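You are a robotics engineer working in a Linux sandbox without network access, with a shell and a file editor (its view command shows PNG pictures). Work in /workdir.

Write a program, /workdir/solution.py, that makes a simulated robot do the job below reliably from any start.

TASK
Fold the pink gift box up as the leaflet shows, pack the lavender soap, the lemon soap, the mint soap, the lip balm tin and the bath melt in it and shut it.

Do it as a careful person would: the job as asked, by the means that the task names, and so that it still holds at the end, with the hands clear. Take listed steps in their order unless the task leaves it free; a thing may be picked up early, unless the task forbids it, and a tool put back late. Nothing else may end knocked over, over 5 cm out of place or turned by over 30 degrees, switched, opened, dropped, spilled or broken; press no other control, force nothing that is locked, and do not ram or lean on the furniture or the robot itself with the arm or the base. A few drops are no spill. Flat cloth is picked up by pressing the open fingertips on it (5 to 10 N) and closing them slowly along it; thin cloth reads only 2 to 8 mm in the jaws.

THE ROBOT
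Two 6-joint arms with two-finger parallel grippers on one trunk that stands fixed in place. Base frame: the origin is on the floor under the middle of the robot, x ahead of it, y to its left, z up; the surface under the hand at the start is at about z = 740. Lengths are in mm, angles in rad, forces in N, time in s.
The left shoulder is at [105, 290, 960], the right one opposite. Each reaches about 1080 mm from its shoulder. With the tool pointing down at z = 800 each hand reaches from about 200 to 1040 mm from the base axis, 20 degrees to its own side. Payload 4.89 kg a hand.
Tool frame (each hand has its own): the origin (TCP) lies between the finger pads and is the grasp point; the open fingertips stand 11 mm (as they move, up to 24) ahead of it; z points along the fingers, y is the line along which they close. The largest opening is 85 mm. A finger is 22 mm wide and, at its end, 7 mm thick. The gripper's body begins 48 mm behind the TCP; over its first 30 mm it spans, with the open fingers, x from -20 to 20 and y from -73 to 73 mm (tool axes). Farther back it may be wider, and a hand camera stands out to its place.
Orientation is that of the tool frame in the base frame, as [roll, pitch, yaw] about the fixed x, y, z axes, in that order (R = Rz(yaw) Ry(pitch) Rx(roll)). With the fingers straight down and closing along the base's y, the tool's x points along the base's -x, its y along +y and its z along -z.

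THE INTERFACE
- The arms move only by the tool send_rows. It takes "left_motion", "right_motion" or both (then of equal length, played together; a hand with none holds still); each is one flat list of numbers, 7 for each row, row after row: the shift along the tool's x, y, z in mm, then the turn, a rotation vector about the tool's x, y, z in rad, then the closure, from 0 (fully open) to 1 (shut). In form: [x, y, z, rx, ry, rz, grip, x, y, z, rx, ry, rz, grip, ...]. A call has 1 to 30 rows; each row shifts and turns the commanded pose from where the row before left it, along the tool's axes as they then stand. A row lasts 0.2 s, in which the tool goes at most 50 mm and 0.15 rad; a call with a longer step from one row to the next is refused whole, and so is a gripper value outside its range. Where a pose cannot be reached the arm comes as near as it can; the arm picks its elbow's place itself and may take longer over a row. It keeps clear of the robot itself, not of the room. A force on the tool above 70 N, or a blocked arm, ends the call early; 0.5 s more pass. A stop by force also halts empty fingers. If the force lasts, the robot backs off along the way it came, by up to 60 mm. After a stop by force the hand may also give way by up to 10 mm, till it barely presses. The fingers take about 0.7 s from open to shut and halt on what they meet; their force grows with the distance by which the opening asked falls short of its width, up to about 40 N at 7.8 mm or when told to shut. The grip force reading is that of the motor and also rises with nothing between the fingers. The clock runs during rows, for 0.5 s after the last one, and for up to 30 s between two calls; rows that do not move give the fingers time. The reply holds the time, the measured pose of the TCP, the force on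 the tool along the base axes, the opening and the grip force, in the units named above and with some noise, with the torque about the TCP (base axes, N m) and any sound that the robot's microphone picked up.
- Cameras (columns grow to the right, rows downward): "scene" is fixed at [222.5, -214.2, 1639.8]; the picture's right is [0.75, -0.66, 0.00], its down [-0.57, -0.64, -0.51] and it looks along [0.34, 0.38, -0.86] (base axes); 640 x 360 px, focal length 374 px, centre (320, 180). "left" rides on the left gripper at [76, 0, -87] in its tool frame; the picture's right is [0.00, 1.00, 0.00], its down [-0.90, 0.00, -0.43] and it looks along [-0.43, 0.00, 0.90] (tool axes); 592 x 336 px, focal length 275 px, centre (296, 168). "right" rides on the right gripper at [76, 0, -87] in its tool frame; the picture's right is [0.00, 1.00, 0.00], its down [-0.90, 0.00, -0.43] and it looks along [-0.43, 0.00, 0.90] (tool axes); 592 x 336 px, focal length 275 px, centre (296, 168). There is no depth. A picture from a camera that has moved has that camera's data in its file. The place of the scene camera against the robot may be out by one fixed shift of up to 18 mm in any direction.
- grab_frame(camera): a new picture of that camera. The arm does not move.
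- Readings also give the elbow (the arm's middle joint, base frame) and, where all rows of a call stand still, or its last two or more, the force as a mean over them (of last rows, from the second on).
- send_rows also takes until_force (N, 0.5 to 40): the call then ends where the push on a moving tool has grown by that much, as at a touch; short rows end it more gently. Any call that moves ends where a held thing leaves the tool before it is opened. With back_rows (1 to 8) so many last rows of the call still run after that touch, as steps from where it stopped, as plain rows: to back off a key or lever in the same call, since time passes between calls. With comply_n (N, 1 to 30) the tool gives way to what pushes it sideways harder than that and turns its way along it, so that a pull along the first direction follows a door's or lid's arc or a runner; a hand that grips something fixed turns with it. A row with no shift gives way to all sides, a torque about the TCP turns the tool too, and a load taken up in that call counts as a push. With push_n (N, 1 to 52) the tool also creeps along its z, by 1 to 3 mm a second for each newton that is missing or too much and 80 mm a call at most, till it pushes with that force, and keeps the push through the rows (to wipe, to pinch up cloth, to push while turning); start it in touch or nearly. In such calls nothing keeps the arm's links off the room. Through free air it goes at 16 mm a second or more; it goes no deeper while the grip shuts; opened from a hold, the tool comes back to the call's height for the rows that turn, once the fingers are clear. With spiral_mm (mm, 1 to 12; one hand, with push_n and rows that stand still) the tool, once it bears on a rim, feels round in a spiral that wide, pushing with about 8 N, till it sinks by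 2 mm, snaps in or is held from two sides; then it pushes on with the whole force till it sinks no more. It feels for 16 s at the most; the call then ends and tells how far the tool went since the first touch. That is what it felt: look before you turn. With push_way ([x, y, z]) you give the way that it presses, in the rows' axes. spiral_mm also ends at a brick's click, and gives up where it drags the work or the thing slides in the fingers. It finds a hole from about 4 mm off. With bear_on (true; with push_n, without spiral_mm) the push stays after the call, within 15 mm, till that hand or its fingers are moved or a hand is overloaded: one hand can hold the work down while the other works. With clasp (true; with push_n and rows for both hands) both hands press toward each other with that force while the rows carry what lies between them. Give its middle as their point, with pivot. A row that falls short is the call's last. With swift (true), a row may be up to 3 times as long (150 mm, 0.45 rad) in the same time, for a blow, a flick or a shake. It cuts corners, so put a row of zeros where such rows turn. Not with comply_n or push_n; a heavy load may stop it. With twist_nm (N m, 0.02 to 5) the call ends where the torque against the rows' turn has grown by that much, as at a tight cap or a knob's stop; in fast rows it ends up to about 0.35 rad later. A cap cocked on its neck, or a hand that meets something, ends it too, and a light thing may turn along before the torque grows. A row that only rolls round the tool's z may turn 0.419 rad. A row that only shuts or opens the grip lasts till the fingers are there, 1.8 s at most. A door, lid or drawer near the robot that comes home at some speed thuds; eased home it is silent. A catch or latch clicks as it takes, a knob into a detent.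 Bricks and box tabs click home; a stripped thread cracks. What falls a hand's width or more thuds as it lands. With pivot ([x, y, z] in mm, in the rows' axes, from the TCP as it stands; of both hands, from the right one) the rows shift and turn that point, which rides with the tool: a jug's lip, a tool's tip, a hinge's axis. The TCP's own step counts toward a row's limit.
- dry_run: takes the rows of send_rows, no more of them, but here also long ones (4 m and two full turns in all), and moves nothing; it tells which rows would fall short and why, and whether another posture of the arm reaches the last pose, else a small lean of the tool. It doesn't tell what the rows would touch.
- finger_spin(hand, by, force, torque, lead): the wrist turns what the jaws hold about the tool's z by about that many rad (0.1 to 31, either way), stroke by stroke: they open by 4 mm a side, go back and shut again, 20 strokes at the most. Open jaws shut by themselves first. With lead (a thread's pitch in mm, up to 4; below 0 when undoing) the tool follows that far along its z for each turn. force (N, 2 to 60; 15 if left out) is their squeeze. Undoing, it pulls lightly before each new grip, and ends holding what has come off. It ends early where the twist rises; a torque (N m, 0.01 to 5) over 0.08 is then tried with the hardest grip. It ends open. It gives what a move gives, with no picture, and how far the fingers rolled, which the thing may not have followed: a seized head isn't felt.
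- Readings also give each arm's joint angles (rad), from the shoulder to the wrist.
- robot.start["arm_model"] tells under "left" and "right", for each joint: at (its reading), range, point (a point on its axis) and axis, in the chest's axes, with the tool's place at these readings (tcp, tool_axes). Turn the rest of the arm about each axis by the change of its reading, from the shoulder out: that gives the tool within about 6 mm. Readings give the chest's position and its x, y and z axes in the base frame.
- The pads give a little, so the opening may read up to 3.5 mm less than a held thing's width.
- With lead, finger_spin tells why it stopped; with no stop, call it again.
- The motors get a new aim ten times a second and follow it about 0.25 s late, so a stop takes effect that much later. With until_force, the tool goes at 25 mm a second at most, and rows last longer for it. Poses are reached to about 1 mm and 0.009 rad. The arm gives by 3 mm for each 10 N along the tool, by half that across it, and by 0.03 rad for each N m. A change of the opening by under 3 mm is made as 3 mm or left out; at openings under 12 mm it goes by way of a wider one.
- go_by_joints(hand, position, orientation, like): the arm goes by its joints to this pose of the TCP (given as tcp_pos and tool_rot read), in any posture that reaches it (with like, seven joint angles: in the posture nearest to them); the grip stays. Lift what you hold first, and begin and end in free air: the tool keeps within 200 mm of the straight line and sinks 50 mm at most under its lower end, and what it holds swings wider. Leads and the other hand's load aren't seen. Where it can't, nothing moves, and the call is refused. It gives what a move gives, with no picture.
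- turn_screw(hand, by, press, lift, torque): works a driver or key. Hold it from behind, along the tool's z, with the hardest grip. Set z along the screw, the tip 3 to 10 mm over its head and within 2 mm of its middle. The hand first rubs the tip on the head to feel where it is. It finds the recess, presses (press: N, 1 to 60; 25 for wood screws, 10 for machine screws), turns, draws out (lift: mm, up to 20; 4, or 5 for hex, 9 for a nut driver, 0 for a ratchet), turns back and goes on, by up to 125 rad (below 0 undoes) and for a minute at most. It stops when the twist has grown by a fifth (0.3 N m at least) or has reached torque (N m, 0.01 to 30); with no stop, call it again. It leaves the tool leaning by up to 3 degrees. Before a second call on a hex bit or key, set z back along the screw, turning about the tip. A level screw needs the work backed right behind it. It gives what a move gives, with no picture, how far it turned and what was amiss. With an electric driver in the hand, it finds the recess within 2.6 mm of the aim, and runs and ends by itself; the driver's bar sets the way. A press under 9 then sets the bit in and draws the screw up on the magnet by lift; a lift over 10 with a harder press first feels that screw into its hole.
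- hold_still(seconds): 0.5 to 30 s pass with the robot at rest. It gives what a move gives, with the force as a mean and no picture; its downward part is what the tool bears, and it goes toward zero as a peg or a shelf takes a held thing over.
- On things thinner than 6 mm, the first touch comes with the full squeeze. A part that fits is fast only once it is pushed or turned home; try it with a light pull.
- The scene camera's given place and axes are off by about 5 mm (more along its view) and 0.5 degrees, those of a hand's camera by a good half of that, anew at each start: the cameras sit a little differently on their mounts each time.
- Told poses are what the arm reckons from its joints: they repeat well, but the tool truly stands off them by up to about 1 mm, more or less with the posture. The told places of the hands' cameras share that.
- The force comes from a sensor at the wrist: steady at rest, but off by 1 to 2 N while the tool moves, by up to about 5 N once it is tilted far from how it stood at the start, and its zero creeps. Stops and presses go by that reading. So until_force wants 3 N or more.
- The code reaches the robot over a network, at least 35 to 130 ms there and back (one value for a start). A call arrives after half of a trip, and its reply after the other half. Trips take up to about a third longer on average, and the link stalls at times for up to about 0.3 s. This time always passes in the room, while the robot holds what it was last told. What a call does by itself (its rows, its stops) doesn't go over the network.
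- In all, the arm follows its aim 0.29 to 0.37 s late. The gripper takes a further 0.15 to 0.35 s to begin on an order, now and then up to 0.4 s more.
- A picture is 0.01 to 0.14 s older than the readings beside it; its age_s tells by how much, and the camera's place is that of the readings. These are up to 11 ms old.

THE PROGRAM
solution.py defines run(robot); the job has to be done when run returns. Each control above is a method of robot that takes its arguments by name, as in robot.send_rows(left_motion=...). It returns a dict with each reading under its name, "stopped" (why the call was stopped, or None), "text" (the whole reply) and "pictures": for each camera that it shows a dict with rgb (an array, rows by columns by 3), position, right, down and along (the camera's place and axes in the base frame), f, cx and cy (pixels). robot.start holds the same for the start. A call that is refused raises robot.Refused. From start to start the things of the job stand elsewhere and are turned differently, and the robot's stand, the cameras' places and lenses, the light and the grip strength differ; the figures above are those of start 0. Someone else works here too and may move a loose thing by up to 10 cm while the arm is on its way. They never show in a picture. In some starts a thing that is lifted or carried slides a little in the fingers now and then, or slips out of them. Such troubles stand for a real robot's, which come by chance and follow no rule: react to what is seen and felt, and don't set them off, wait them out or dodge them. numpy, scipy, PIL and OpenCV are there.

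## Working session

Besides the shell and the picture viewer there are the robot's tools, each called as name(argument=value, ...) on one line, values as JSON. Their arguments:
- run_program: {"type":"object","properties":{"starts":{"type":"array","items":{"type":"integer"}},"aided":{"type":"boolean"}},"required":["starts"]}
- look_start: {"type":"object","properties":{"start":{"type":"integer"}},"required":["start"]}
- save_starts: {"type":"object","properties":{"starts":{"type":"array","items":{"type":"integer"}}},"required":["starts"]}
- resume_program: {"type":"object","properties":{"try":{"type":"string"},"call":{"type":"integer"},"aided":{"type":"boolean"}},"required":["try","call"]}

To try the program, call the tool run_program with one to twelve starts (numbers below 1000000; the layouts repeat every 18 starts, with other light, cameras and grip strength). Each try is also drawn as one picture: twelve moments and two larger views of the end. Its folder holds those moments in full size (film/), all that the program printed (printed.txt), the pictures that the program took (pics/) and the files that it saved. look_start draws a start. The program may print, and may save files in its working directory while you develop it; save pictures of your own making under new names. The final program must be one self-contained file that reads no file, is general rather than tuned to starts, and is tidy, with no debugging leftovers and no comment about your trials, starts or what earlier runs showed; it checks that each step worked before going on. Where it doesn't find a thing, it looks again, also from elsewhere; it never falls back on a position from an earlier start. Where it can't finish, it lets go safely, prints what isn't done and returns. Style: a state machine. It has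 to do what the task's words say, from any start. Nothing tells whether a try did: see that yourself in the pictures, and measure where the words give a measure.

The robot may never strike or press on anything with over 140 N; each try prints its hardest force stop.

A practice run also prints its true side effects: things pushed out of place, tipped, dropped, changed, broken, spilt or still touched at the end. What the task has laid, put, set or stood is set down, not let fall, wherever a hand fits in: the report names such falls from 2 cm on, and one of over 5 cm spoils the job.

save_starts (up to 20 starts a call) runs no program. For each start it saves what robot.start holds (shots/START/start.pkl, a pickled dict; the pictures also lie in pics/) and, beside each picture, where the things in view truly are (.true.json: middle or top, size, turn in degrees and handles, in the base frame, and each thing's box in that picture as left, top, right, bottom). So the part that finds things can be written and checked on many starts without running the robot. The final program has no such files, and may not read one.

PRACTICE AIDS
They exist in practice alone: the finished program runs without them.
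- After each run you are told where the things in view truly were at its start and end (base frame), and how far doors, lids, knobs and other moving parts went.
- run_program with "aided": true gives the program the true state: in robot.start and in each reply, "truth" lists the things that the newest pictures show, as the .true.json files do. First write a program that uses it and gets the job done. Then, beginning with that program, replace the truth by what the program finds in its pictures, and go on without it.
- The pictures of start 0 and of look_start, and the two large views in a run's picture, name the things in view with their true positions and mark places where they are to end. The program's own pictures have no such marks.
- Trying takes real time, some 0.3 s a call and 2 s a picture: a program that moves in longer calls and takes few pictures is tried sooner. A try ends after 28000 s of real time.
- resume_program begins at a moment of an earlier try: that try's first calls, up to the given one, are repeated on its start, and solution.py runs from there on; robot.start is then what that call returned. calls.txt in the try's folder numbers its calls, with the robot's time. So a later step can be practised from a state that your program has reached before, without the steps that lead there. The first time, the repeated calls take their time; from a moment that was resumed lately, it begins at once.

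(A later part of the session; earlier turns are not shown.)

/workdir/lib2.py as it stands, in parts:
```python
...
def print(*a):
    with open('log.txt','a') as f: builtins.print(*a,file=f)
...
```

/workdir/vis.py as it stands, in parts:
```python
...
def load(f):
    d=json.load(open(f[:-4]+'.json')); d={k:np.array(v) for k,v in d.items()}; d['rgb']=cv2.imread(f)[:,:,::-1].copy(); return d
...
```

```bash
cd /workdir; ls; ls runs | tail -20; cat lib2.py
```

```text
e1.py
e2.py
e3.py
e4.py
e5.py
lay.py
lib0.py
lib1.py
lib2.py
mont.py
pics
runs
shots
solution.py
st.py
start0
v
vis.py
012_start4
013_start4
014_start4
015_start4
016_start2
017_start12
017_start2
017_start4
018_start12
018_start2
018_start20
019_start2
019_start20
019_start38
020_start2
020_start20
020_start38
021_start2
021_start20
021_start38
import numpy as np, cv2, pickle, time
T0=time.time()
import os,sys,builtins,traceback
START=int(os.getcwd().split('start')[-1].split('_')[0]) if 'start' in os.getcwd() else 0
def print(*a):
    with open('log.txt','a') as f: builtins.print(*a,file=f)
from scipy.spatial.transform import Rotation as Rot
np.set_printoptions(precision=1,suppress=True,linewidth=200)
rad=np.radians; deg=np.degrees
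def sin(a): return np.sin(rad(a))
def cos(a): return np.cos(rad(a))
def V(*a): return np.array(a,float)
def Rz(a): return Rot.from_euler('z',a,degrees=True).as_matrix()
UP=V(0,0,1); DOWN=np.diag([1.,-1,-1])
def att(spin,lean):
    return Rot.from_rotvec(rad(V(-lean[1],lean[0],0))).as_matrix()@Rz(spin)@DOWN
def unatt(R,low):
    b=-R[:,2]; s=np.hypot(b[0],b[1]); lean=b[:2]/max(s,1e-9)*deg(np.arctan2(s,b[2]))
    x=(att(0,lean)@DOWN).T@R[:,0]
    return (deg(np.arctan2(x[1],x[0]))-low)%360+low,lean
def truth(r):
    return {t['name'].replace('pink gift box ',''):t for t in r.get('truth',[])}
LOW={'left':-8,'right':48}
OTHER={'left':'right','right':'left'}
TIP=(0,0,24)
def W(p=None,spin=None,lean=None,grip=None): return (p,spin,lean,grip)
class H:
    def __init__(s,robot):
        s.r=robot; s.last=robot.start; s.verbose=True; s.T={}; s.heard=[]
        s.g={h:(1. if s.last[h+'_width']<3 else max(0,1-s.last[h+'_width']/85)) for h in('left','right')}
        s.cmd={h:s.meas(h) for h in s.g}
        s.o=np.zeros(3); s.B=np.eye(3); s.yaw=0; s.n=0
    def setbox(s,c=None,yaw=None):
        if c is None:
            t=truth(s.last)['pink gift box']; c=t['centre']; yaw=t['yaw']
        s.o=np.array([c[0],c[1],740.]); s.B=Rz(yaw); s.yaw=yaw
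    def setlid(s):
        t=truth(s.last)['lid']; a=t['axis']; yaw=deg(np.arctan2(a[1],a[0]))
        s.setbox(np.array(t['centre'])-Rz(yaw)@V(0,195.9,0),yaw)
    def now(s,k): return truth(s.last).get(k,{}).get('now',np.nan)
    def meas(s,h):
        return np.array(s.last[h+'_tcp_pos'],float),Rot.from_euler('xyz',s.last[h+'_tool_rot']).as_matrix()
    def pt(s,h,off=TIP):
        p,R=s.meas(h); return s.B.T@(p+R@off-s.o)
    def F(s,h): return s.B.T@s.last[h+'_ft_force']
    def path(s,h,wps,off,step,rstep):
        p,R=s.cmd[h]; g=s.g[h]; off=np.asarray(off,float); out=[]
        q=s.B.T@(p+R@off-s.o); sp,le=unatt(s.B.T@R,LOW[h]-s.yaw)
        for q1,sp1,le1,g1 in wps:
            q1=q if q1 is None else V(*q1); sp1=sp if sp1 is None else (sp1-LOW[h]+s.yaw)%360+LOW[h]-s.yaw
            le1=le if le1 is None else V(*le1); g=g if g1 is None else g1
            turn=rad(abs(sp1-sp)+np.linalg.norm(le1-le))
            n=max(1,int(np.ceil(max(np.linalg.norm(q1-q)/step,turn/rstep,(np.linalg.norm(q1-q)+turn*np.linalg.norm(off))/48))))
            for t in np.arange(1,n+1)/n:
                Rn=s.B@att(sp+(sp1-sp)*t,le+(le1-le)*t); out.append((s.o+s.B@(q+(q1-q)*t)-Rn@off,Rn,g))
            q,sp,le=q1,sp1,le1
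        return out
    def play(s,paths,tag='',free=False,off=TIP,**kw):
        n=max(map(len,paths.values())); rows={}
        for h,P in paths.items():
            P=P+[P[-1]]*(n-len(P)); p,R=s.cmd[h]; rows[h]=[]
            for pn,Rn,g in P:
                rows[h].append([*(R.T@(pn-p)),*Rot.from_matrix(R.T@Rn).as_rotvec(),g]); p,R=pn,Rn
        for i in range(0,n,30):
            s.last=s.r.send_rows(**{h+'_motion':[float(x) for r in rows[h][i:i+30] for x in r] for h in rows},**kw); s.n+=1
            s.heard+=[l for l in s.last['text'].split('\n') if 'click' in l]
            if s.last['stopped']: break
        for h,P in paths.items():
            p,R,s.g[h]=P[-1]; m=s.meas(h)
            if s.last['stopped'] or 'push_n' in kw: s.cmd[h]=(m[0],R if np.allclose(R,s.cmd[h][1],atol=1e-6) else m[1])
            else: s.cmd[h]=(m[0] if free else p,R)
            s.log(h,p,R,off,tag)
        if s.last['stopped'] and 'changed by as much' not in s.last['stopped'] and 'held thing' not in s.last['stopped']: raise RuntimeError(s.last['stopped'])
        return s.last
    def go(s,h,wps,off=TIP,step=45,rstep=.14,**kw):
        return s.play({h:s.path(h,wps,off,step,rstep)},off=off,**kw)
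    def both(s,L,R,off=TIP,step=45,rstep=.14,**kw):
        return s.play({'left':s.path('left',L,off,step,rstep),'right':s.path('right',R,off,step,rstep)},off=off,**kw)
    def log(s,h,p,R,off,tag):
        m=s.meas(h)
        extra=[l for l in s.last['text'].split('\n') if not l.startswith(('time_s','left_','right_','chest','truth','left joints','right joints'))]
        extra=['TOUCH' if 'changed by as much' in e else e[:200] for e in extra]
        f=lambda v:'('+' '.join('%.1f'%x for x in v)+')'
        g=lambda v:'('+' '.join('%.0f'%x for x in v)+')'
        if tag!='' or [e for e in extra if e!='TOUCH' and 'push' not in e]:
            print('#%d %.0fs'%(s.n,s.last['time_s']),tag,h[0],f(s.pt(h,off)),'F'+f(s.F(h)),'O'+g(s.F(OTHER[h])),*(['w%.1f/%.0f'%(s.last[h+'_width'],s.last[h+'_finger_force'])] if s.g[h]<1 else []),s.ang(),*extra)
    def ang(s):
        T=truth(s.last); b=T.get('pink gift box'); o=[]
        for k,v in T.items():
            if 'now' in v and abs(v['now']-s.T.get(k,0))>.9:
                o.append(''.join(w[0] for w in k.split())+('d' if k=='lid' else '')+'=%.0f'%v['now']); s.T[k]=v['now']
        if b:
            t=' B%d,%d,%d/%d/%d'%(*b['centre'],b['yaw'],b['tilt'])
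            if t!=s.T.get('B'): o.append(t); s.T['B']=t
        return ' '.join(o)
    def pic(s,c):
        r=s.r.grab_frame(camera=c); s.n+=1; s.last={**s.last,**r}; print('#%d'%s.n,'pic',c,s.ang()); return r

TOE=(-11,0,24); HEEL=(11,0,24)
def polar(r,az): return V(r*cos(az),r*sin(az))
def hold(h,hand,u,v,az,n=45,tilt=30,high=80):
    h.go(hand,[W((u,v,high),az,polar(tilt,az),1),W((u,v,6))],off=HEEL,free=True)
    h.go(hand,[W((u,v,4)),W((u,v,2)),W((u,v,0)),W((u,v,3-n/5)),W((u,v,3-n/3)),W()],off=HEEL)
    firm(h,hand,n)
def firm(h,hand,n):
    p,R=h.cmd[hand]; d=(h.last[hand+'_ft_force']-UP*n)/V(4,4,3)
    h.play({hand:[(p+d,R,1)]},off=HEEL,tag='hold')
def away(h,hand,az,d=120,z=130):
    q=h.pt(hand); h.go(hand,[W((q[0],q[1],85)),W((q[0]+d*cos(az),q[1]+d*sin(az),z))],free=True)
def pry(h,hand,hinge,az,r,N=28,top=50,flip=False,ramp=0,high=80):
    o=HEEL if flip else TOE; e=V(cos(az),sin(az),0); c=V(*hinge,0)
    h.go(hand,[W(c+e*(r+7)+UP*high,az+180*flip,(0,0),1),W(c+e*(r+6)+UP*3)],off=o,free=True)
    h.go(hand,[W(c+e*(r+5)-UP*.8),W(c+e*(r-3)-UP*.8),W()],off=o,step=2,tag='edge')
    q=h.pt(hand,o)
    c=c+e*((q-c)@e-r)+UP*(q[2]-.3); i=N/3
    arc=lambda a,i:W(c+(r-i)*(e*cos(a)+UP*sin(a)))
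    ii=lambda a:i if a>=ramp else 3+(i-3)*a/ramp
    h.go(hand,[arc(0,ii(0)),W()]+[arc(a,ii(a)) for a in list(range(2,20,2))+list(range(20,top+1,4))],off=o,tag='pry')
    h.go(hand,[arc(top*.8,i),arc(top*.6,i),arc(top*.45,0),arc(top*.4,-8),W(c+e*(r+8)+UP*6)],off=o,tag='rel')
    return c+UP*1.8,e
def fold(h,hand,c,e,r,A,o=TOE,wait=0,first=True):
    at=lambda a,r:W(c+r*(e*cos(a)+UP*sin(a))+1.5*(e*sin(a)-UP*cos(a)))
    rise=[W(c+(r-4)*(e*cos(a)+UP*sin(a))-UP*10) for a in (18,26,34,44,56)] if first else []
    q=r-12
    h.go(hand,rise+[at(a,q) for a in np.linspace(75,A,9)]+[W()]*(1+int(wait*5)),off=o,tag='A%d'%A)
    h.go(hand,[at(a,q) for a in np.linspace(A,60,6)[1:]],off=o,tag='rel')
EAR=[165]
def ear(h,hand,su,sv,r=42,z=9):
    A=EAR[0]
    c=V(91.5*su,73.2*sv,z)
    def at(a,gap=0):
        d=V(-su*sin(a),sv*cos(a),0); n=V(su*cos(a),sv*sin(a),0)
        return W(c+d*r+n*(1.5+gap+11*abs(n[0])+12*abs(n[1])))
    p=at(-52,4)[0]
    h.go(hand,[W((p[0],p[1],70),90-90*su,(0,0),1),W(p)]+[at(a) for a in np.linspace(-30,A,12)]+[W()]*3,tag='ear')
    p=at(68)[0]
    h.go(hand,[at(A-30),at(A-60),at(68),W((p[0],p[1],65))],tag='rel')
def chain(t1,t2,t3,s,off=1.5):
    d=lambda a:V(0,-cos(a),sin(a)); a=t1+t2+t3
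    return V(0,-76.5,1.5)+48.2*d(t1)+6.7*d(t1+t2)+s*d(a)+off*d(a-90)
def run(robot):
    h=H(robot); h.setbox()
    try: main(h)
    except Exception: print(traceback.format_exc().split('\n')[-2][:150])
```

```bash
cd /workdir; cat st.py; cat e5.py; cat vis.py mont.py
```

```text
def walls(h,A=170,wait=4):
    hold(h,'right',25,0,0)
    c,e=pry(h,'left',(-91.5,0),180,48.2)
    fold(h,'left',c,e,48.2,A,wait=wait)
    h.both([W(c+e*25+UP*80),W((-25,0,80),180,polar(30,180))],[W((14,0,80)),W((160,0,80),0,(0,0))],off=TOE,free=True); h.setbox()
    hold(h,'left',-25,0,180)
    c,e=pry(h,'right',(91.5,0),0,48.2)
    fold(h,'right',c,e,48.2,A,wait=wait)
    h.go('right',[W(c+e*25+UP*70)],off=TOE); h.setbox()
    ear(h,'right',1,-1); ear(h,'right',1,1)
    h.both([W((-25,0,80)),W((-140,80,80),180,(0,0))],[W((60,60,80)),W((25,0,80),0,polar(30,0))],free=True)
    h.setbox(); hold(h,'right',25,0,0)
    ear(h,'left',-1,1); ear(h,'left',-1,-1)
    h.both([W((-80,-100,90)),W((-60,0,90),110,polar(30,110))],[W((25,0,90)),W((100,-190,90),270,(0,0))],free=True); h.setbox()
def raise_front(h,top=68,iw=40):
    hold(h,'left',0,20,110)
    c,e=pry(h,'right',(0,-128),270,49,N=25,top=top,ramp=16)
    h.go('right',[W((0,-180,6),None,(0,-25)),W((0,-165,8)),W((0,-152,18))],off=TOE,step=8,tag='toe')
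    h.go('right',[W(chain(t,10,iw,20)) for t in range(20,81,10)]+[W()],off=TOE,tag='up')
    h.go('right',[W(chain(55,10,iw,20)),W((0,-150,60)),W((0,-180,70))],off=TOE,tag='rel')
def clicked(h):
    n=len(h.heard); h.heard=[]; return n
def tuck(h,s=34):
    o=lambda w:(0,-w/2,19+(60-w)/12); w=60
    h.setbox()
    h.both([W((0,20,8)),W((0,50,8)),W((0,50,4)),W((0,50,2)),W((0,50,0)),W((0,50,-7))],[W((0,-200,70),360,(0,-10),1-w/85)],off=HEEL)
    h.go('right',[W((0,-160,62))],off=o(w),free=True)
    h.go('right',[W(chain(45,5,30,s-4,8)),W(chain(65,10,35,s-2,8)),W(chain(88,15,40,s,6)),W()],off=o(w),step=8,tag='roll1')
    h.go('right',[W(chain(88,20,55,s,3)),W(chain(88,25,70,s)),W()],off=o(w),step=5,tag='roll2')
    w=44
    h.go('right',[W((0,-39,50),None,None,1-w/85),W(),W(),W((0,-40,36)),W()],off=o(w),step=5,tag='down')
    for w,z in ((33,26),(22,18),(13,20)):
        h.go('right',[W((0,-78.5+max(w,10)/2,z),None,(0,0),1-w/85),W(),W()],off=(0,0,23),step=4,tag='w%d'%w)
    for w in (8,0):
        h.go('right',[W((0,-73.3,26),None,None,1-13/85),W(),W(),W(None,None,None,1-w/85)]+[W()]*5,tag='w%d'%w)
        if not h.heard: h.go('right',[W((0,-73.3,6)),W()],step=3,tag='slide')
        if clicked(h): break
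    h.go('right',[W(None,None,None,.75),W(),W(),W()],tag='open')
    h.go('right',[W((0,-73,90))],tag='up')
    h.pic('right')
def about(p,a,c=(76.5,1.5)):
    dv,dz=p[1]-c[0],p[2]-c[1]; return V(p[0],c[0]+dv*cos(a)+dz*sin(a),c[1]-dv*sin(a)+dz*cos(a))
def back(h):
    h.setbox()
    h.both([W((0,50,90)),W((-130,0,100),200,(0,0)),W((-91.5,-10,90),270,(0,-10),1-30/85)],[W((130,-70,100),None,None,1),W((140,100,100),360,(30,0))],free=True)
    hold(h,'right',40,190,0,tilt=35)
    p=V(-91.5,-10,26)
    h.go('left',[W(p)],free=True)
    h.go('left',[W(None,None,None,1)]+[W()]*4,tag='pinch')
    for R in (range(10,51,10),range(60,91,10)):
        h.go('left',[W(about(p,a),None,(0,-10+a*8/9)) for a in R]+[W()],tag='tray')
    h.go('left',[W()]*20,tag='wait')
    h.go('left',[W(about(p,a),None,(0,-10+a*8/9)) for a in (80,70,60,52)]+[W(None,None,None,1-30/85),W(),W(),W()],tag='open')
    h.go('left',[W(about(p+UP*45,52)),W((-150,190,100),180,(0,0),1)],tag='out',free=True)
def lidparts(h,wing=3,flap=9):
    h.setlid()
    c,e=pry(h,'left',(-87,205),180,39,N=32); fold(h,'left',c,e,39,180,wait=wing)
    h.go('left',[W(c+e*25+UP*70),W((-60,310,70),270)],off=TOE,free=True); h.setlid()
    c,e=pry(h,'left',(0,267.4),90,39.6,N=32,flip=True); fold(h,'left',c,e,39.6,182,wait=flap,o=HEEL)
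    h.go('left',[W(c+e*25+UP*70),W((-100,290,80),200),W((-100,200,90),180,(-30,0))],off=HEEL,free=True); h.setlid()
    hold(h,'left',-25,195,180)
    h.go('right',[W((40,190,70)),W((140,205,80),0,(0,0))],free=True); h.setlid()
    c,e=pry(h,'right',(87,205),0,39,N=32); fold(h,'right',c,e,39,180,wait=wing)
    h.go('right',[W(c+e*25+UP*70),W((220,100,120))],off=TOE,tag='rest')
    p=V(-25,195,3)
    h.go('left',[W(p)]+[W(about(p,a)) for a in range(4,61,4)],off=HEEL,tag='down')
    h.go('left',[W((-25,110,220)),W((-150,110,240),180,(0,0))],tag='out')
    h.pic('scene'); h.pic('left')

def pack(h):
    h.go('right',[W((250,-50,200),300,(0,0),.4)]); h.pic('right'); h.pic('scene')
    box=truth(h.last)['pink gift box']
    for name,w,(u,v) in (('lavender soap',34,(-54,28)),('lemon soap',34,(0,28)),('mint soap',34,(54,28)),('lip balm tin',40,(-40,-32)),('bath melt',44,(40,-32))):
        t=ITEMS[name]; h.setbox(box['centre'],box['yaw'])
        p=h.B.T@(V(*t['centre'])-h.o); sp=(t['yaw']-h.yaw-180)%180+180
        o=(0,0,21)
        h.go('right',[W((p[0],p[1],80),sp,(0,0),1-(w+11)/85),W((p[0],p[1],35))],off=o,free=True)
        h.go('right',[W((p[0],p[1],9)),W(None,None,None,1-(w-5)/85)],off=o,step=13,tag=name)
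        h.go('right',[W((p[0],p[1],80)),W((u,v,80),270),W((u,v,14)),W((u,v,11)),W((u,v,8.5)),W(None,None,None,1-(w+6)/85)],off=o,tag='put')
        h.go('right',[W((u,v,80))],off=o)
def lidpt(b,l,s,off=1.5):
    a=b+l; return V(0,76.5+48*cos(b)+s*cos(a)+off*sin(a),1.5+48*sin(b)+s*sin(a)-off*cos(a))
def shut(h):
    h.setbox(); b=h.now('back wall')
    e=lidpt(b,0,143)
    h.both([W((-20,e[1]+25,230),270,(0,0),1),W((-20,e[1]+20,e[2]-22))],[W((91.5,-80,85),450,(0,-30),1-26/85),W((91.5,-50,28))],off=TIP,free=True)
    h.go('right',[W(None,None,None,1)]+[W()]*4,tag='pinch')
    U=V(-20,0,0)
    h.go('left',[W(lidpt(x,3,143)+U-UP*22) for x in np.linspace(b,88,6)]+[W()],off=HEEL,tag='b88')
    h.go('left',[W(lidpt(89,l,121)+U) for l in range(10,51,8)]+[W()],off=HEEL,tag='l50')
    h.go('right',[W(None,None,None,1-26/85),W(),W(),W((91.5,-90,70)),W((150,-170,70))],tag='leave')
    for L in ((56,62),(66,70),(73,76),(79,82),(86,90),(92,)):
        h.go('left',[W(lidpt(89,l,121)+U) for l in L]+[W()],off=HEEL,tag='l%d'%L[-1])
    h.go('left',[W()]*10,tag='wait')
    h.go('left',[W((-20,-40,70)),W()],step=4,off=HEEL,tag='lift')
    h.go('left',[W((-20,-40,130)),W((-200,0,200))],off=HEEL,tag='off')
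ITEMS={'lavender soap':dict(centre=[491,-245,753],yaw=95),'lemon soap':dict(centre=[484,-163,753],yaw=95),'mint soap':dict(centre=[427,-251,753],yaw=95),'lip balm tin':dict(centre=[418,-168,753],yaw=95),'bath melt':dict(centre=[360,-217,753],yaw=95)}
def main(h):
    EAR[0]={2:165,20:174,38:165}[START]
    h.both([W((-150,0,120),180,(0,0),1)],[W((50,0,120),0,(30,0),1)],tag='up')
    walls(h,170,3)
    raise_front(h)
    tuck(h,{2:34,20:34,38:39}[START])
    if h.now('front wall')<85 or h.now('inner wall')<70: return
    back(h); lidparts(h); pack(h); shut(h)
import json,cv2,numpy as np
def load(f):
    d=json.load(open(f[:-4]+'.json')); d={k:np.array(v) for k,v in d.items()}; d['rgb']=cv2.imread(f)[:,:,::-1].copy(); return d
def proj(c,P):
    D=P-c['position']; z=D@c['along']
    return np.stack([c['cx']+c['f']*(D@c['right'])/z,c['cy']+c['f']*(D@c['down'])/z],-1)
def rect(c,o,eu,ev,ur,vr,s):
    u=np.arange(ur[0],ur[1],1/s); v=np.arange(vr[1],vr[0],-1/s)
    P=o+u[None,:,None]*eu+v[:,None,None]*ev
    q=(proj(c,P)-.5).astype(np.float32)
    return cv2.remap(c['rgb'],q[...,0],q[...,1],cv2.INTER_CUBIC)
def grid(im,ur,vr,s,st=10):
    im=im.copy(); o=im.copy()
    for u in range(int(np.ceil(ur[0]/st))*st,int(ur[1]),st):
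        x=int((u-ur[0])*s); cv2.line(o,(x,0),(x,9999),(0,0,255) if u%50 else (0,255,0),1)
    for v in range(int(np.ceil(vr[0]/st))*st,int(vr[1]),st):
        y=int((vr[1]-v)*s); cv2.line(o,(0,y),(9999,y),(0,0,255) if v%50 else (0,255,0),1)
    im=cv2.addWeighted(im,.75,o,.25,0)
    for u in range(int(np.ceil(ur[0]/st))*st,int(ur[1]),st):
        if u%20==0: cv2.putText(im,str(u),(int((u-ur[0])*s)-10,12),0,.4,(255,255,0),1)
    for v in range(int(np.ceil(vr[0]/st))*st,int(vr[1]),st):
        if v%20==0: cv2.putText(im,str(v),(0,int((vr[1]-v)*s)+4),0,.4,(255,255,0),1)
    return im
def save(f,im): cv2.imwrite(f,im[:,:,::-1])
import sys, cv2, numpy as np
def mont(files, out, cols=3, scale=1.0):
    ims=[cv2.imread(f) for f in files]
    h=max(i.shape[0] for i in ims); w=max(i.shape[1] for i in ims)
    rows=(len(ims)+cols-1)//cols
    M=np.zeros((rows*h,cols*w,3),np.uint8)
    for k,i in enumerate(ims):
        M[k//cols*h:k//cols*h+i.shape[0],k%cols*w:k%cols*w+i.shape[1]]=i
        cv2.putText(M,files[k][-28:],(k%cols*w+2,k//cols*h+12),0,0.4,(0,255,255),1)
    if scale!=1: M=cv2.resize(M,None,fx=scale,fy=scale,interpolation=cv2.INTER_CUBIC if scale>1 else cv2.INTER_AREA)
    cv2.imwrite(out,M)
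if __name__=='__main__':
    mont(sys.argv[4:],sys.argv[1],int(sys.argv[2]),float(sys.argv[3]))
```

```bash
cd /workdir; ls runs/021_start2 runs/021_start2/pics | head -80; cat runs/021_start2/log.txt | cut -c1-220; ls v | head -100; ls start0 start0/pics
```

```text
runs/021_start2:
calls.txt
film
film.png
log.txt
pics
printed.txt
solution.py

runs/021_start2/pics:
000_left.json
000_left.png
000_right.json
000_right.png
000_scene.json
000_scene.png
080_right.json
080_right.png
#1 4s up l (-149.8 -0.2 120.5) F(-0.0 0.5 -0.2) O(0 0 0)  B477,178,741/-69/0
#1 4s up r (49.5 -0.2 120.3) F(0.3 0.1 0.5) O(-0 1 -0) 
#4 9s hold r (24.9 0.7 2.0) F(0.4 -4.3 39.6) O(0 1 -0) 
#6 13s edge l (-139.0 0.1 -0.3) F(-8.1 -0.4 3.5) O(0 -4 40) 
#7 18s pry l (-122.8 0.7 32.5) F(-22.9 -0.5 14.1) O(9 -5 39) ls=43  B479,174,741/-69/0
#8 19s rel l (-146.7 0.6 5.3) F(-0.2 0.2 -0.1) O(8 -5 40) ls=18
#9 26s A170 l (-55.7 0.8 14.1) F(-4.6 -0.9 14.1) O(8 -4 39) ls=160 lbe=-75 lfe=-75
#10 28s rel l (-109.9 0.4 31.9) F(-0.0 -0.1 -0.2) O(8 -5 40) ls=89 lbe=-39 lfe=-39  B479,175,741/-69/0
#14 34s hold l (-24.2 -0.1 2.1) F(0.6 -3.9 43.8) O(-0 0 0)  B479,174,741/-69/0
#16 38s edge r (138.5 0.2 -0.2) F(6.9 -0.8 2.9) O(0 -4 44) 
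#17 43s pry r (122.8 1.0 33.4) F(22.0 -3.9 14.5) O(-8 -3 43) rs=44  B478,177,741/-69/0
#18 45s rel r (146.1 0.4 5.4) F(0.3 0.2 0.6) O(-7 -3 44) rs=19
#19 52s A170 r (55.1 0.4 14.5) F(5.0 -3.2 14.4) O(-7 -2 43) rs=160 rbe=-75 rfe=-75
#20 54s rel r (109.2 0.4 31.3) F(0.0 0.3 0.2) O(-7 -3 43) rs=89 rbe=-38 rfe=-38
#22 59s ear r (65.5 -36.3 8.1) F(-0.7 -0.1 0.1) O(-6 -1 43) rfe=162 rs=87
#23 61s rel r (58.8 -104.2 63.8) F(0.1 0.4 0.3) O(-6 -2 43) rfe=85 rs=86
#24 67s ear r (65.0 37.3 7.6) F(-0.2 0.7 0.6) O(-5 -1 43) rbe=161
#25 69s rel r (58.2 106.0 64.1) F(0.0 0.3 0.2) O(-5 -2 43) rbe=88
#29 76s hold r (24.9 0.2 2.1) F(0.3 -4.4 39.5) O(1 -0 -0) 
#30 81s ear l (-66.5 36.3 9.3) F(1.0 0.1 0.2) O(0 -4 40) lbe=162 ls=85
#31 83s rel l (-59.6 104.5 65.5) F(0.0 0.6 -0.4) O(1 -4 39) lbe=85
#32 88s ear l (-66.1 -37.3 9.3) F(0.4 -0.4 0.6) O(0 -4 40) lfe=162 ls=86
#33 90s rel l (-59.5 -105.1 64.5) F(-0.2 0.5 -0.2) O(1 -4 39) lfe=85
#37 99s hold l (-0.2 19.5 2.1) F(-0.8 -4.0 43.6) O(0 1 0)  B477,176,741/-69/0
#39 103s edge r (-0.3 -177.1 -0.3) F(0.8 -10.7 5.1) O(-1 -3 43) 
#40 109s pry r (0.0 -144.0 37.6) F(-0.3 -4.5 2.6) O(-2 4 40) iw=56 wt=13 fw=1  B481,177,741/-69/0
#41 111s rel r (0.1 -185.0 5.2) F(0.3 0.7 0.7) O(-2 3 40) iw=26 wt=1
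#42 113s toe r (-0.3 -152.1 17.8) F(0.1 -1.0 0.3) O(-1 3 40) iw=35 wt=4 fw=5
#43 116s up r (-0.5 -73.0 73.8) F(-1.0 -1.5 3.9) O(-1 4 40) iw=45 wt=9 fw=74 lfe=88 rfe=87
#44 117s rel r (0.5 -179.7 69.5) F(0.2 1.1 0.5) O(-2 4 40) iw=26 wt=1 lfe=85 rfe=85 fw=35
#47 126s roll1 r (-0.9 -53.0 81.5) F(0.3 -1.8 1.1) O(-2 -5 30) w60.7/0 iw=38 wt=7 fw=90 lfe=90 rfe=90 rs=85  B482,177,741/-69/0
#48 129s roll2 r (-1.1 -40.6 57.9) F(0.9 -0.7 4.7) O(-2 -4 30) w61.2/1 wt=14 iw=73
#49 131s down r (-0.5 -38.3 37.1) F(0.0 0.6 3.5) O(-2 -4 30) w44.4/1 wt=11 iw=108
#50 133s w33 r (-0.8 -60.9 26.9) F(-0.4 1.9 3.3) O(-1 -4 30) w32.4/3 iw=125
#51 135s w22 r (-0.9 -65.7 21.3) F(1.7 0.7 9.0) O(-1 -4 30) w23.2/4 wt=28 rs=86
#52 137s w13 r (-0.7 -69.2 20.6) F(0.0 5.9 1.9) O(-2 -5 30) w15.6/14 wt=42 ls=87
#53 139s w8 r (-0.4 -71.6 24.6) F(0.1 1.8 0.7) O(-1 -1 4) w11.5/14 wt=50 iw=123 rs=87 stopped in row 4 (right hand): the held thing left the tool; the commanded pose is now the measured one
#54 143s slide r (-0.3 -72.9 9.4) F(0.5 -0.2 10.0) O(-0 -0 3) w9.2/18 iw=120 wt=60
#55 146s w0 r (0.9 -73.4 23.4) F(0.1 2.4 -0.5) O(0 -1 7) wt=58 iw=122 bw=2 ls=88  B480,176,745/-68/3
#56 148s slide r (0.3 -73.6 16.1) F(4.3 -6.6 25.5) O(1 1 3) wt=60 iw=120 bw=0  B481,176,741/-69/0
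#57 151s open r (0.2 -72.9 16.2) F(0.3 2.0 2.2) O(0 0 4) w21.2/1 iw=116 wt=52 fw=90
#58 152s up r (0.3 -73.5 89.3) F(-0.1 0.7 0.2) O(-1 1 6) w21.2/0 iw=72 wt=32 fw=52 lfe=86 rfe=86  B477,175,741/-69/0
#59 pic right 
a.png
b.png
c.png
start0:
pics

start0/pics:
000_left.json
000_left.png
000_right.json
000_right.png
000_scene.json
000_scene.png
```

```bash
cd /workdir; ls shots/0 shots/0/pics; ls pics | head; cat shots/2/pics/000_scene.true.json | python3 -c "
import json,sys
d=json.load(sys.stdin)
for t in (d if isinstance(d,list) else d.get('things',d)): print(t)
" | cut -c1-420
```

```text
shots/0:
pics
start.pkl

shots/0/pics:
000_left.json
000_left.png
000_left.true.json
000_right.json
000_right.png
000_right.true.json
000_scene.json
000_scene.png
000_scene.true.json
{'name': 'pink gift box', 'centre': [477.0, 178.0, 741.0], 'size': [183.0, 153.0, 3.0], 'yaw': -69.0, 'tilt': 0, 'foot_top_z': [740.0, 743.0], 'box': [246, 136, 345, 215]}
{'name': 'pink gift box inside', 'top': [479.0, 178.0, 743.0], 'size': [156.0, 116.0], 'yaw': -69.0}
{'name': 'lemon soap', 'centre': [484.0, -163.0, 753.0], 'size': [52.0, 34.0, 18.0], 'yaw': 95.0, 'tilt': 0, 'foot_top_z': [744.0, 762.0], 'box': [350, 277, 377, 306]}
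{'name': 'lip balm tin', 'centre': [418.0, -168.0, 753.0], 'size': [40.0, 40.0, 18.0], 'yaw': 95.0, 'tilt': 0, 'foot_top_z': [744.0, 762.0], 'box': [324, 295, 345, 317]}
{'name': 'pink gift box lid', 'centre': [660.0, 249.0, 741.0], 'moves': 'turns', 'axis': [0.36, -0.93, 0.0], 'pivot': [593.0, 223.0, 741.0], 'now': 0.0, 'shut_open': [90.0, 0.0], 'box': [307, 99, 395, 163]}
{'name': 'pink gift box back wall', 'centre': [571.0, 214.0, 741.0], 'moves': 'turns', 'axis': [0.36, -0.93, 0.0], 'pivot': [549.0, 206.0, 741.0], 'now': -0.0, 'shut_open': [90.0, 0.0], 'box': [293, 126, 359, 176]}
{'name': 'pink gift box right lid wing', 'centre': [701.0, 152.0, 741.0], 'handles': [[716.0, 144.0, 741.0]], 'moves': 'turns', 'axis': [-0.93, -0.36, 0.0], 'pivot': [692.0, 168.0, 741.0], 'now': 0.0, 'shut_open': [90.0, 0.0], 'box': [360, 134, 402, 165]}
{'name': 'pink gift box left lid wing', 'centre': [624.0, 348.0, 741.0], 'handles': [[630.0, 365.0, 741.0]], 'moves': 'turns', 'axis': [0.93, 0.36, 0.0], 'pivot': [628.0, 330.0, 741.0], 'now': 0.0, 'shut_open': [90.0, 0.0], 'box': [307, 96, 343, 125]}
{'name': 'pink gift box lid flap', 'centre': [745.0, 282.0, 741.0], 'handles': [[756.0, 287.0, 741.0]], 'moves': 'turns', 'axis': [0.36, -0.93, 0.0], 'pivot': [726.0, 275.0, 741.0], 'now': 0.0, 'shut_open': [90.0, 0.0], 'box': [347, 95, 400, 131]}
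{'name': 'pink gift box right back ear', 'centre': [613.0, 107.0, 741.0], 'handles': [[630.0, 118.0, 741.0]], 'moves': 'turns', 'axis': [0.36, -0.93, 0.0], 'pivot': [588.0, 96.0, 741.0], 'now': 0.0, 'shut_open': [90.0, 0.0], 'box': [346, 165, 371, 187]}
{'name': 'pink gift box left back ear', 'centre': [528.0, 322.0, 741.0], 'handles': [[551.0, 320.0, 741.0]], 'moves': 'turns', 'axis': [0.36, -0.93, 0.0], 'pivot': [503.0, 313.0, 741.0], 'now': 0.0, 'shut_open': [90.0, 0.0], 'box': [280, 118, 306, 136]}
{'name': 'yellow towel', 'centre': [624.0, -524.0, 765.0], 'corners': [[523.0, -572.0, 777.0], [715.0, -610.0, 763.0], [704.0, -466.0, 756.0], [529.0, -431.0, 779.0]], 'top_z': 813.0, 'own_corners': [[664.0, -465.0, 747.0], [724.0, -597.0, 757.0], [620.0, -567.0, 813.0], [540.0, -465.0, 747.0]], 'lies_open': 0.3}
{'name': 'small towel tub', 'centre': [650.0, -525.0, 762.0], 'size': [200.0, 270.0, 45.0], 'yaw': -90.0, 'tilt': 0, 'foot_top_z': [740.0, 785.0]}
{'name': 'gift box leaflet', 'centre': [914.0, 160.0, 873.0], 'size': [420.0, 193.0, 265.0], 'yaw': -93.0, 'tilt': 0, 'foot_top_z': [740.0, 1005.0], 'box': [386, 0, 563, 196]}
{'name': 'pink gift box right side', 'centre': [519.0, 70.0, 741.0], 'moves': 'turns', 'axis': [-0.93, -0.36, 0.0], 'pivot': [511.0, 92.0, 741.0], 'now': 0.0, 'shut_open': [90.0, 0.0], 'box': [300, 177, 359, 226]}
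{'name': 'pink gift box left side', 'centre': [435.0, 285.0, 741.0], 'moves': 'turns', 'axis': [0.93, 0.36, 0.0], 'pivot': [444.0, 263.0, 741.0], 'now': 0.0, 'shut_open': [90.0, 0.0], 'box': [234, 127, 292, 169]}
```

View /workdir/runs/021_start2/film.png

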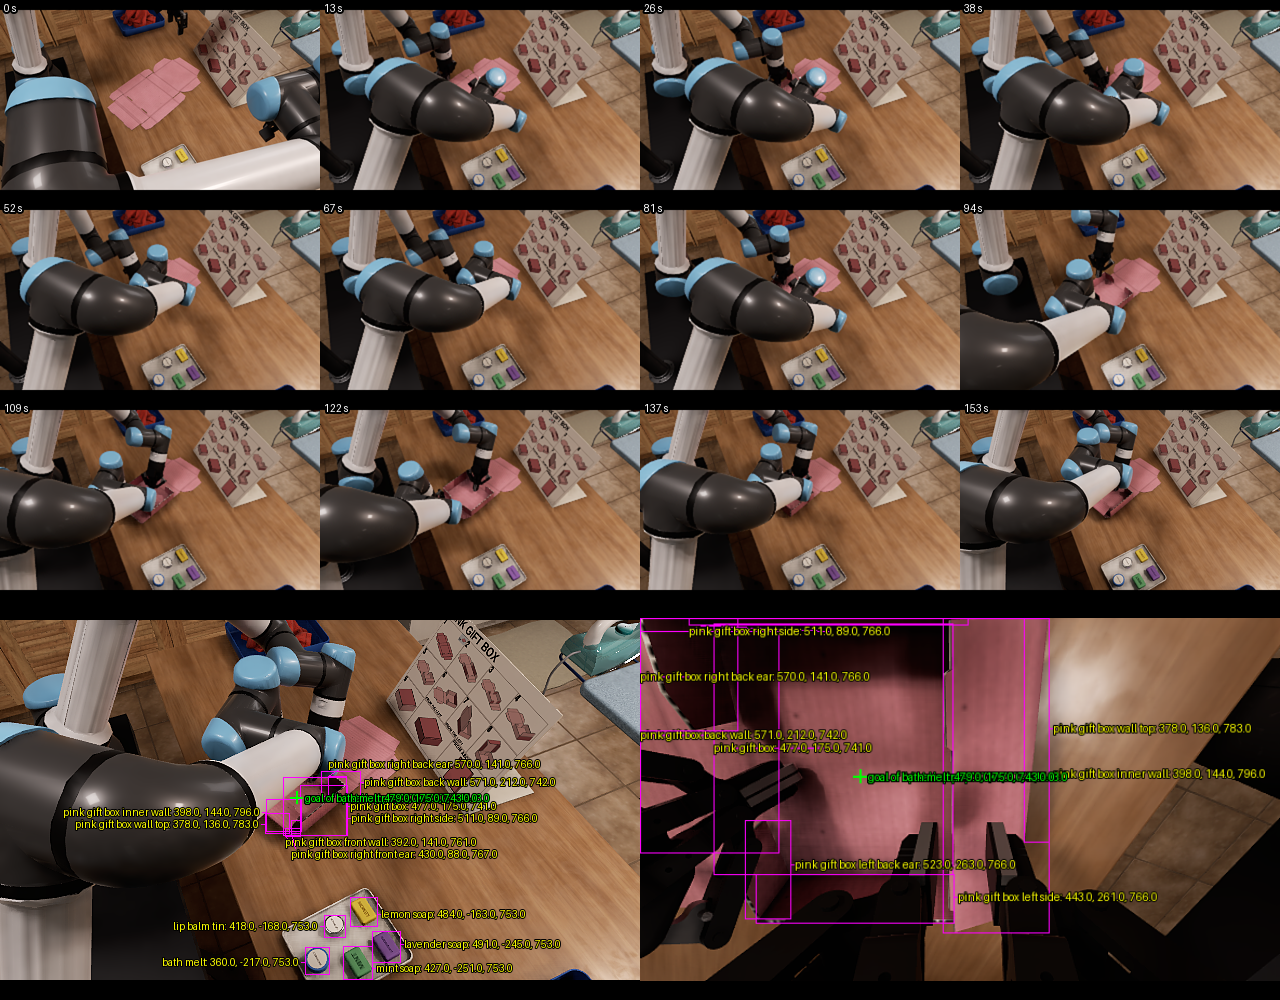

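```bash
cd /workdir; ls runs/*/pics | grep -v json | head -60; ls runs
```

```text
runs/002_start3/pics:
000_left.png
000_right.png
000_scene.png
003_left.png
005_left.png
008_left.png
010_left.png
012_left.png
014_left.png
017_left.png

runs/003_start3/pics:
000_left.png
000_right.png
000_scene.png
002_left.png
004_left.png
007_left.png
009_left.png
011_left.png
014_left.png
016_left.png
018_left.png
024_right.png
027_right.png
029_right.png
031_right.png
034_right.png
035_scene.png
036_left.png

runs/004_start4/pics:
000_left.png
000_right.png
000_scene.png
011_left.png
012_scene.png
019_left.png
020_scene.png

runs/005_start4/pics:
000_left.png
000_right.png
000_scene.png

runs/006_start4/pics:
000_left.png
000_right.png
000_scene.png
017_left.png
019_scene.png

runs/007_start4/pics:
000_left.png
000_right.png
000_scene.png
018_left.png
019_scene.png

002_start3
003_start3
004_start4
005_start4
006_start4
007_start4
008_start4
009_start4
010_start4
011_start4
012_start4
013_start4
014_start4
015_start4
016_start2
017_start12
017_start2
017_start4
018_start12
018_start2
018_start20
019_start2
019_start20
019_start38
020_start2
020_start20
020_start38
021_start2
021_start20
021_start38
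```

```bash
cd /workdir; python3 mont.py v/a.png 2 1.5 runs/002_start3/pics/003_left.png runs/002_start3/pics/005_left.png runs/002_start3/pics/008_left.png runs/002_start3/pics/010_left.png runs/002_start3/pics/012_left.png runs/002_start3/pics/014_left.png
```

```text
(no output)
```

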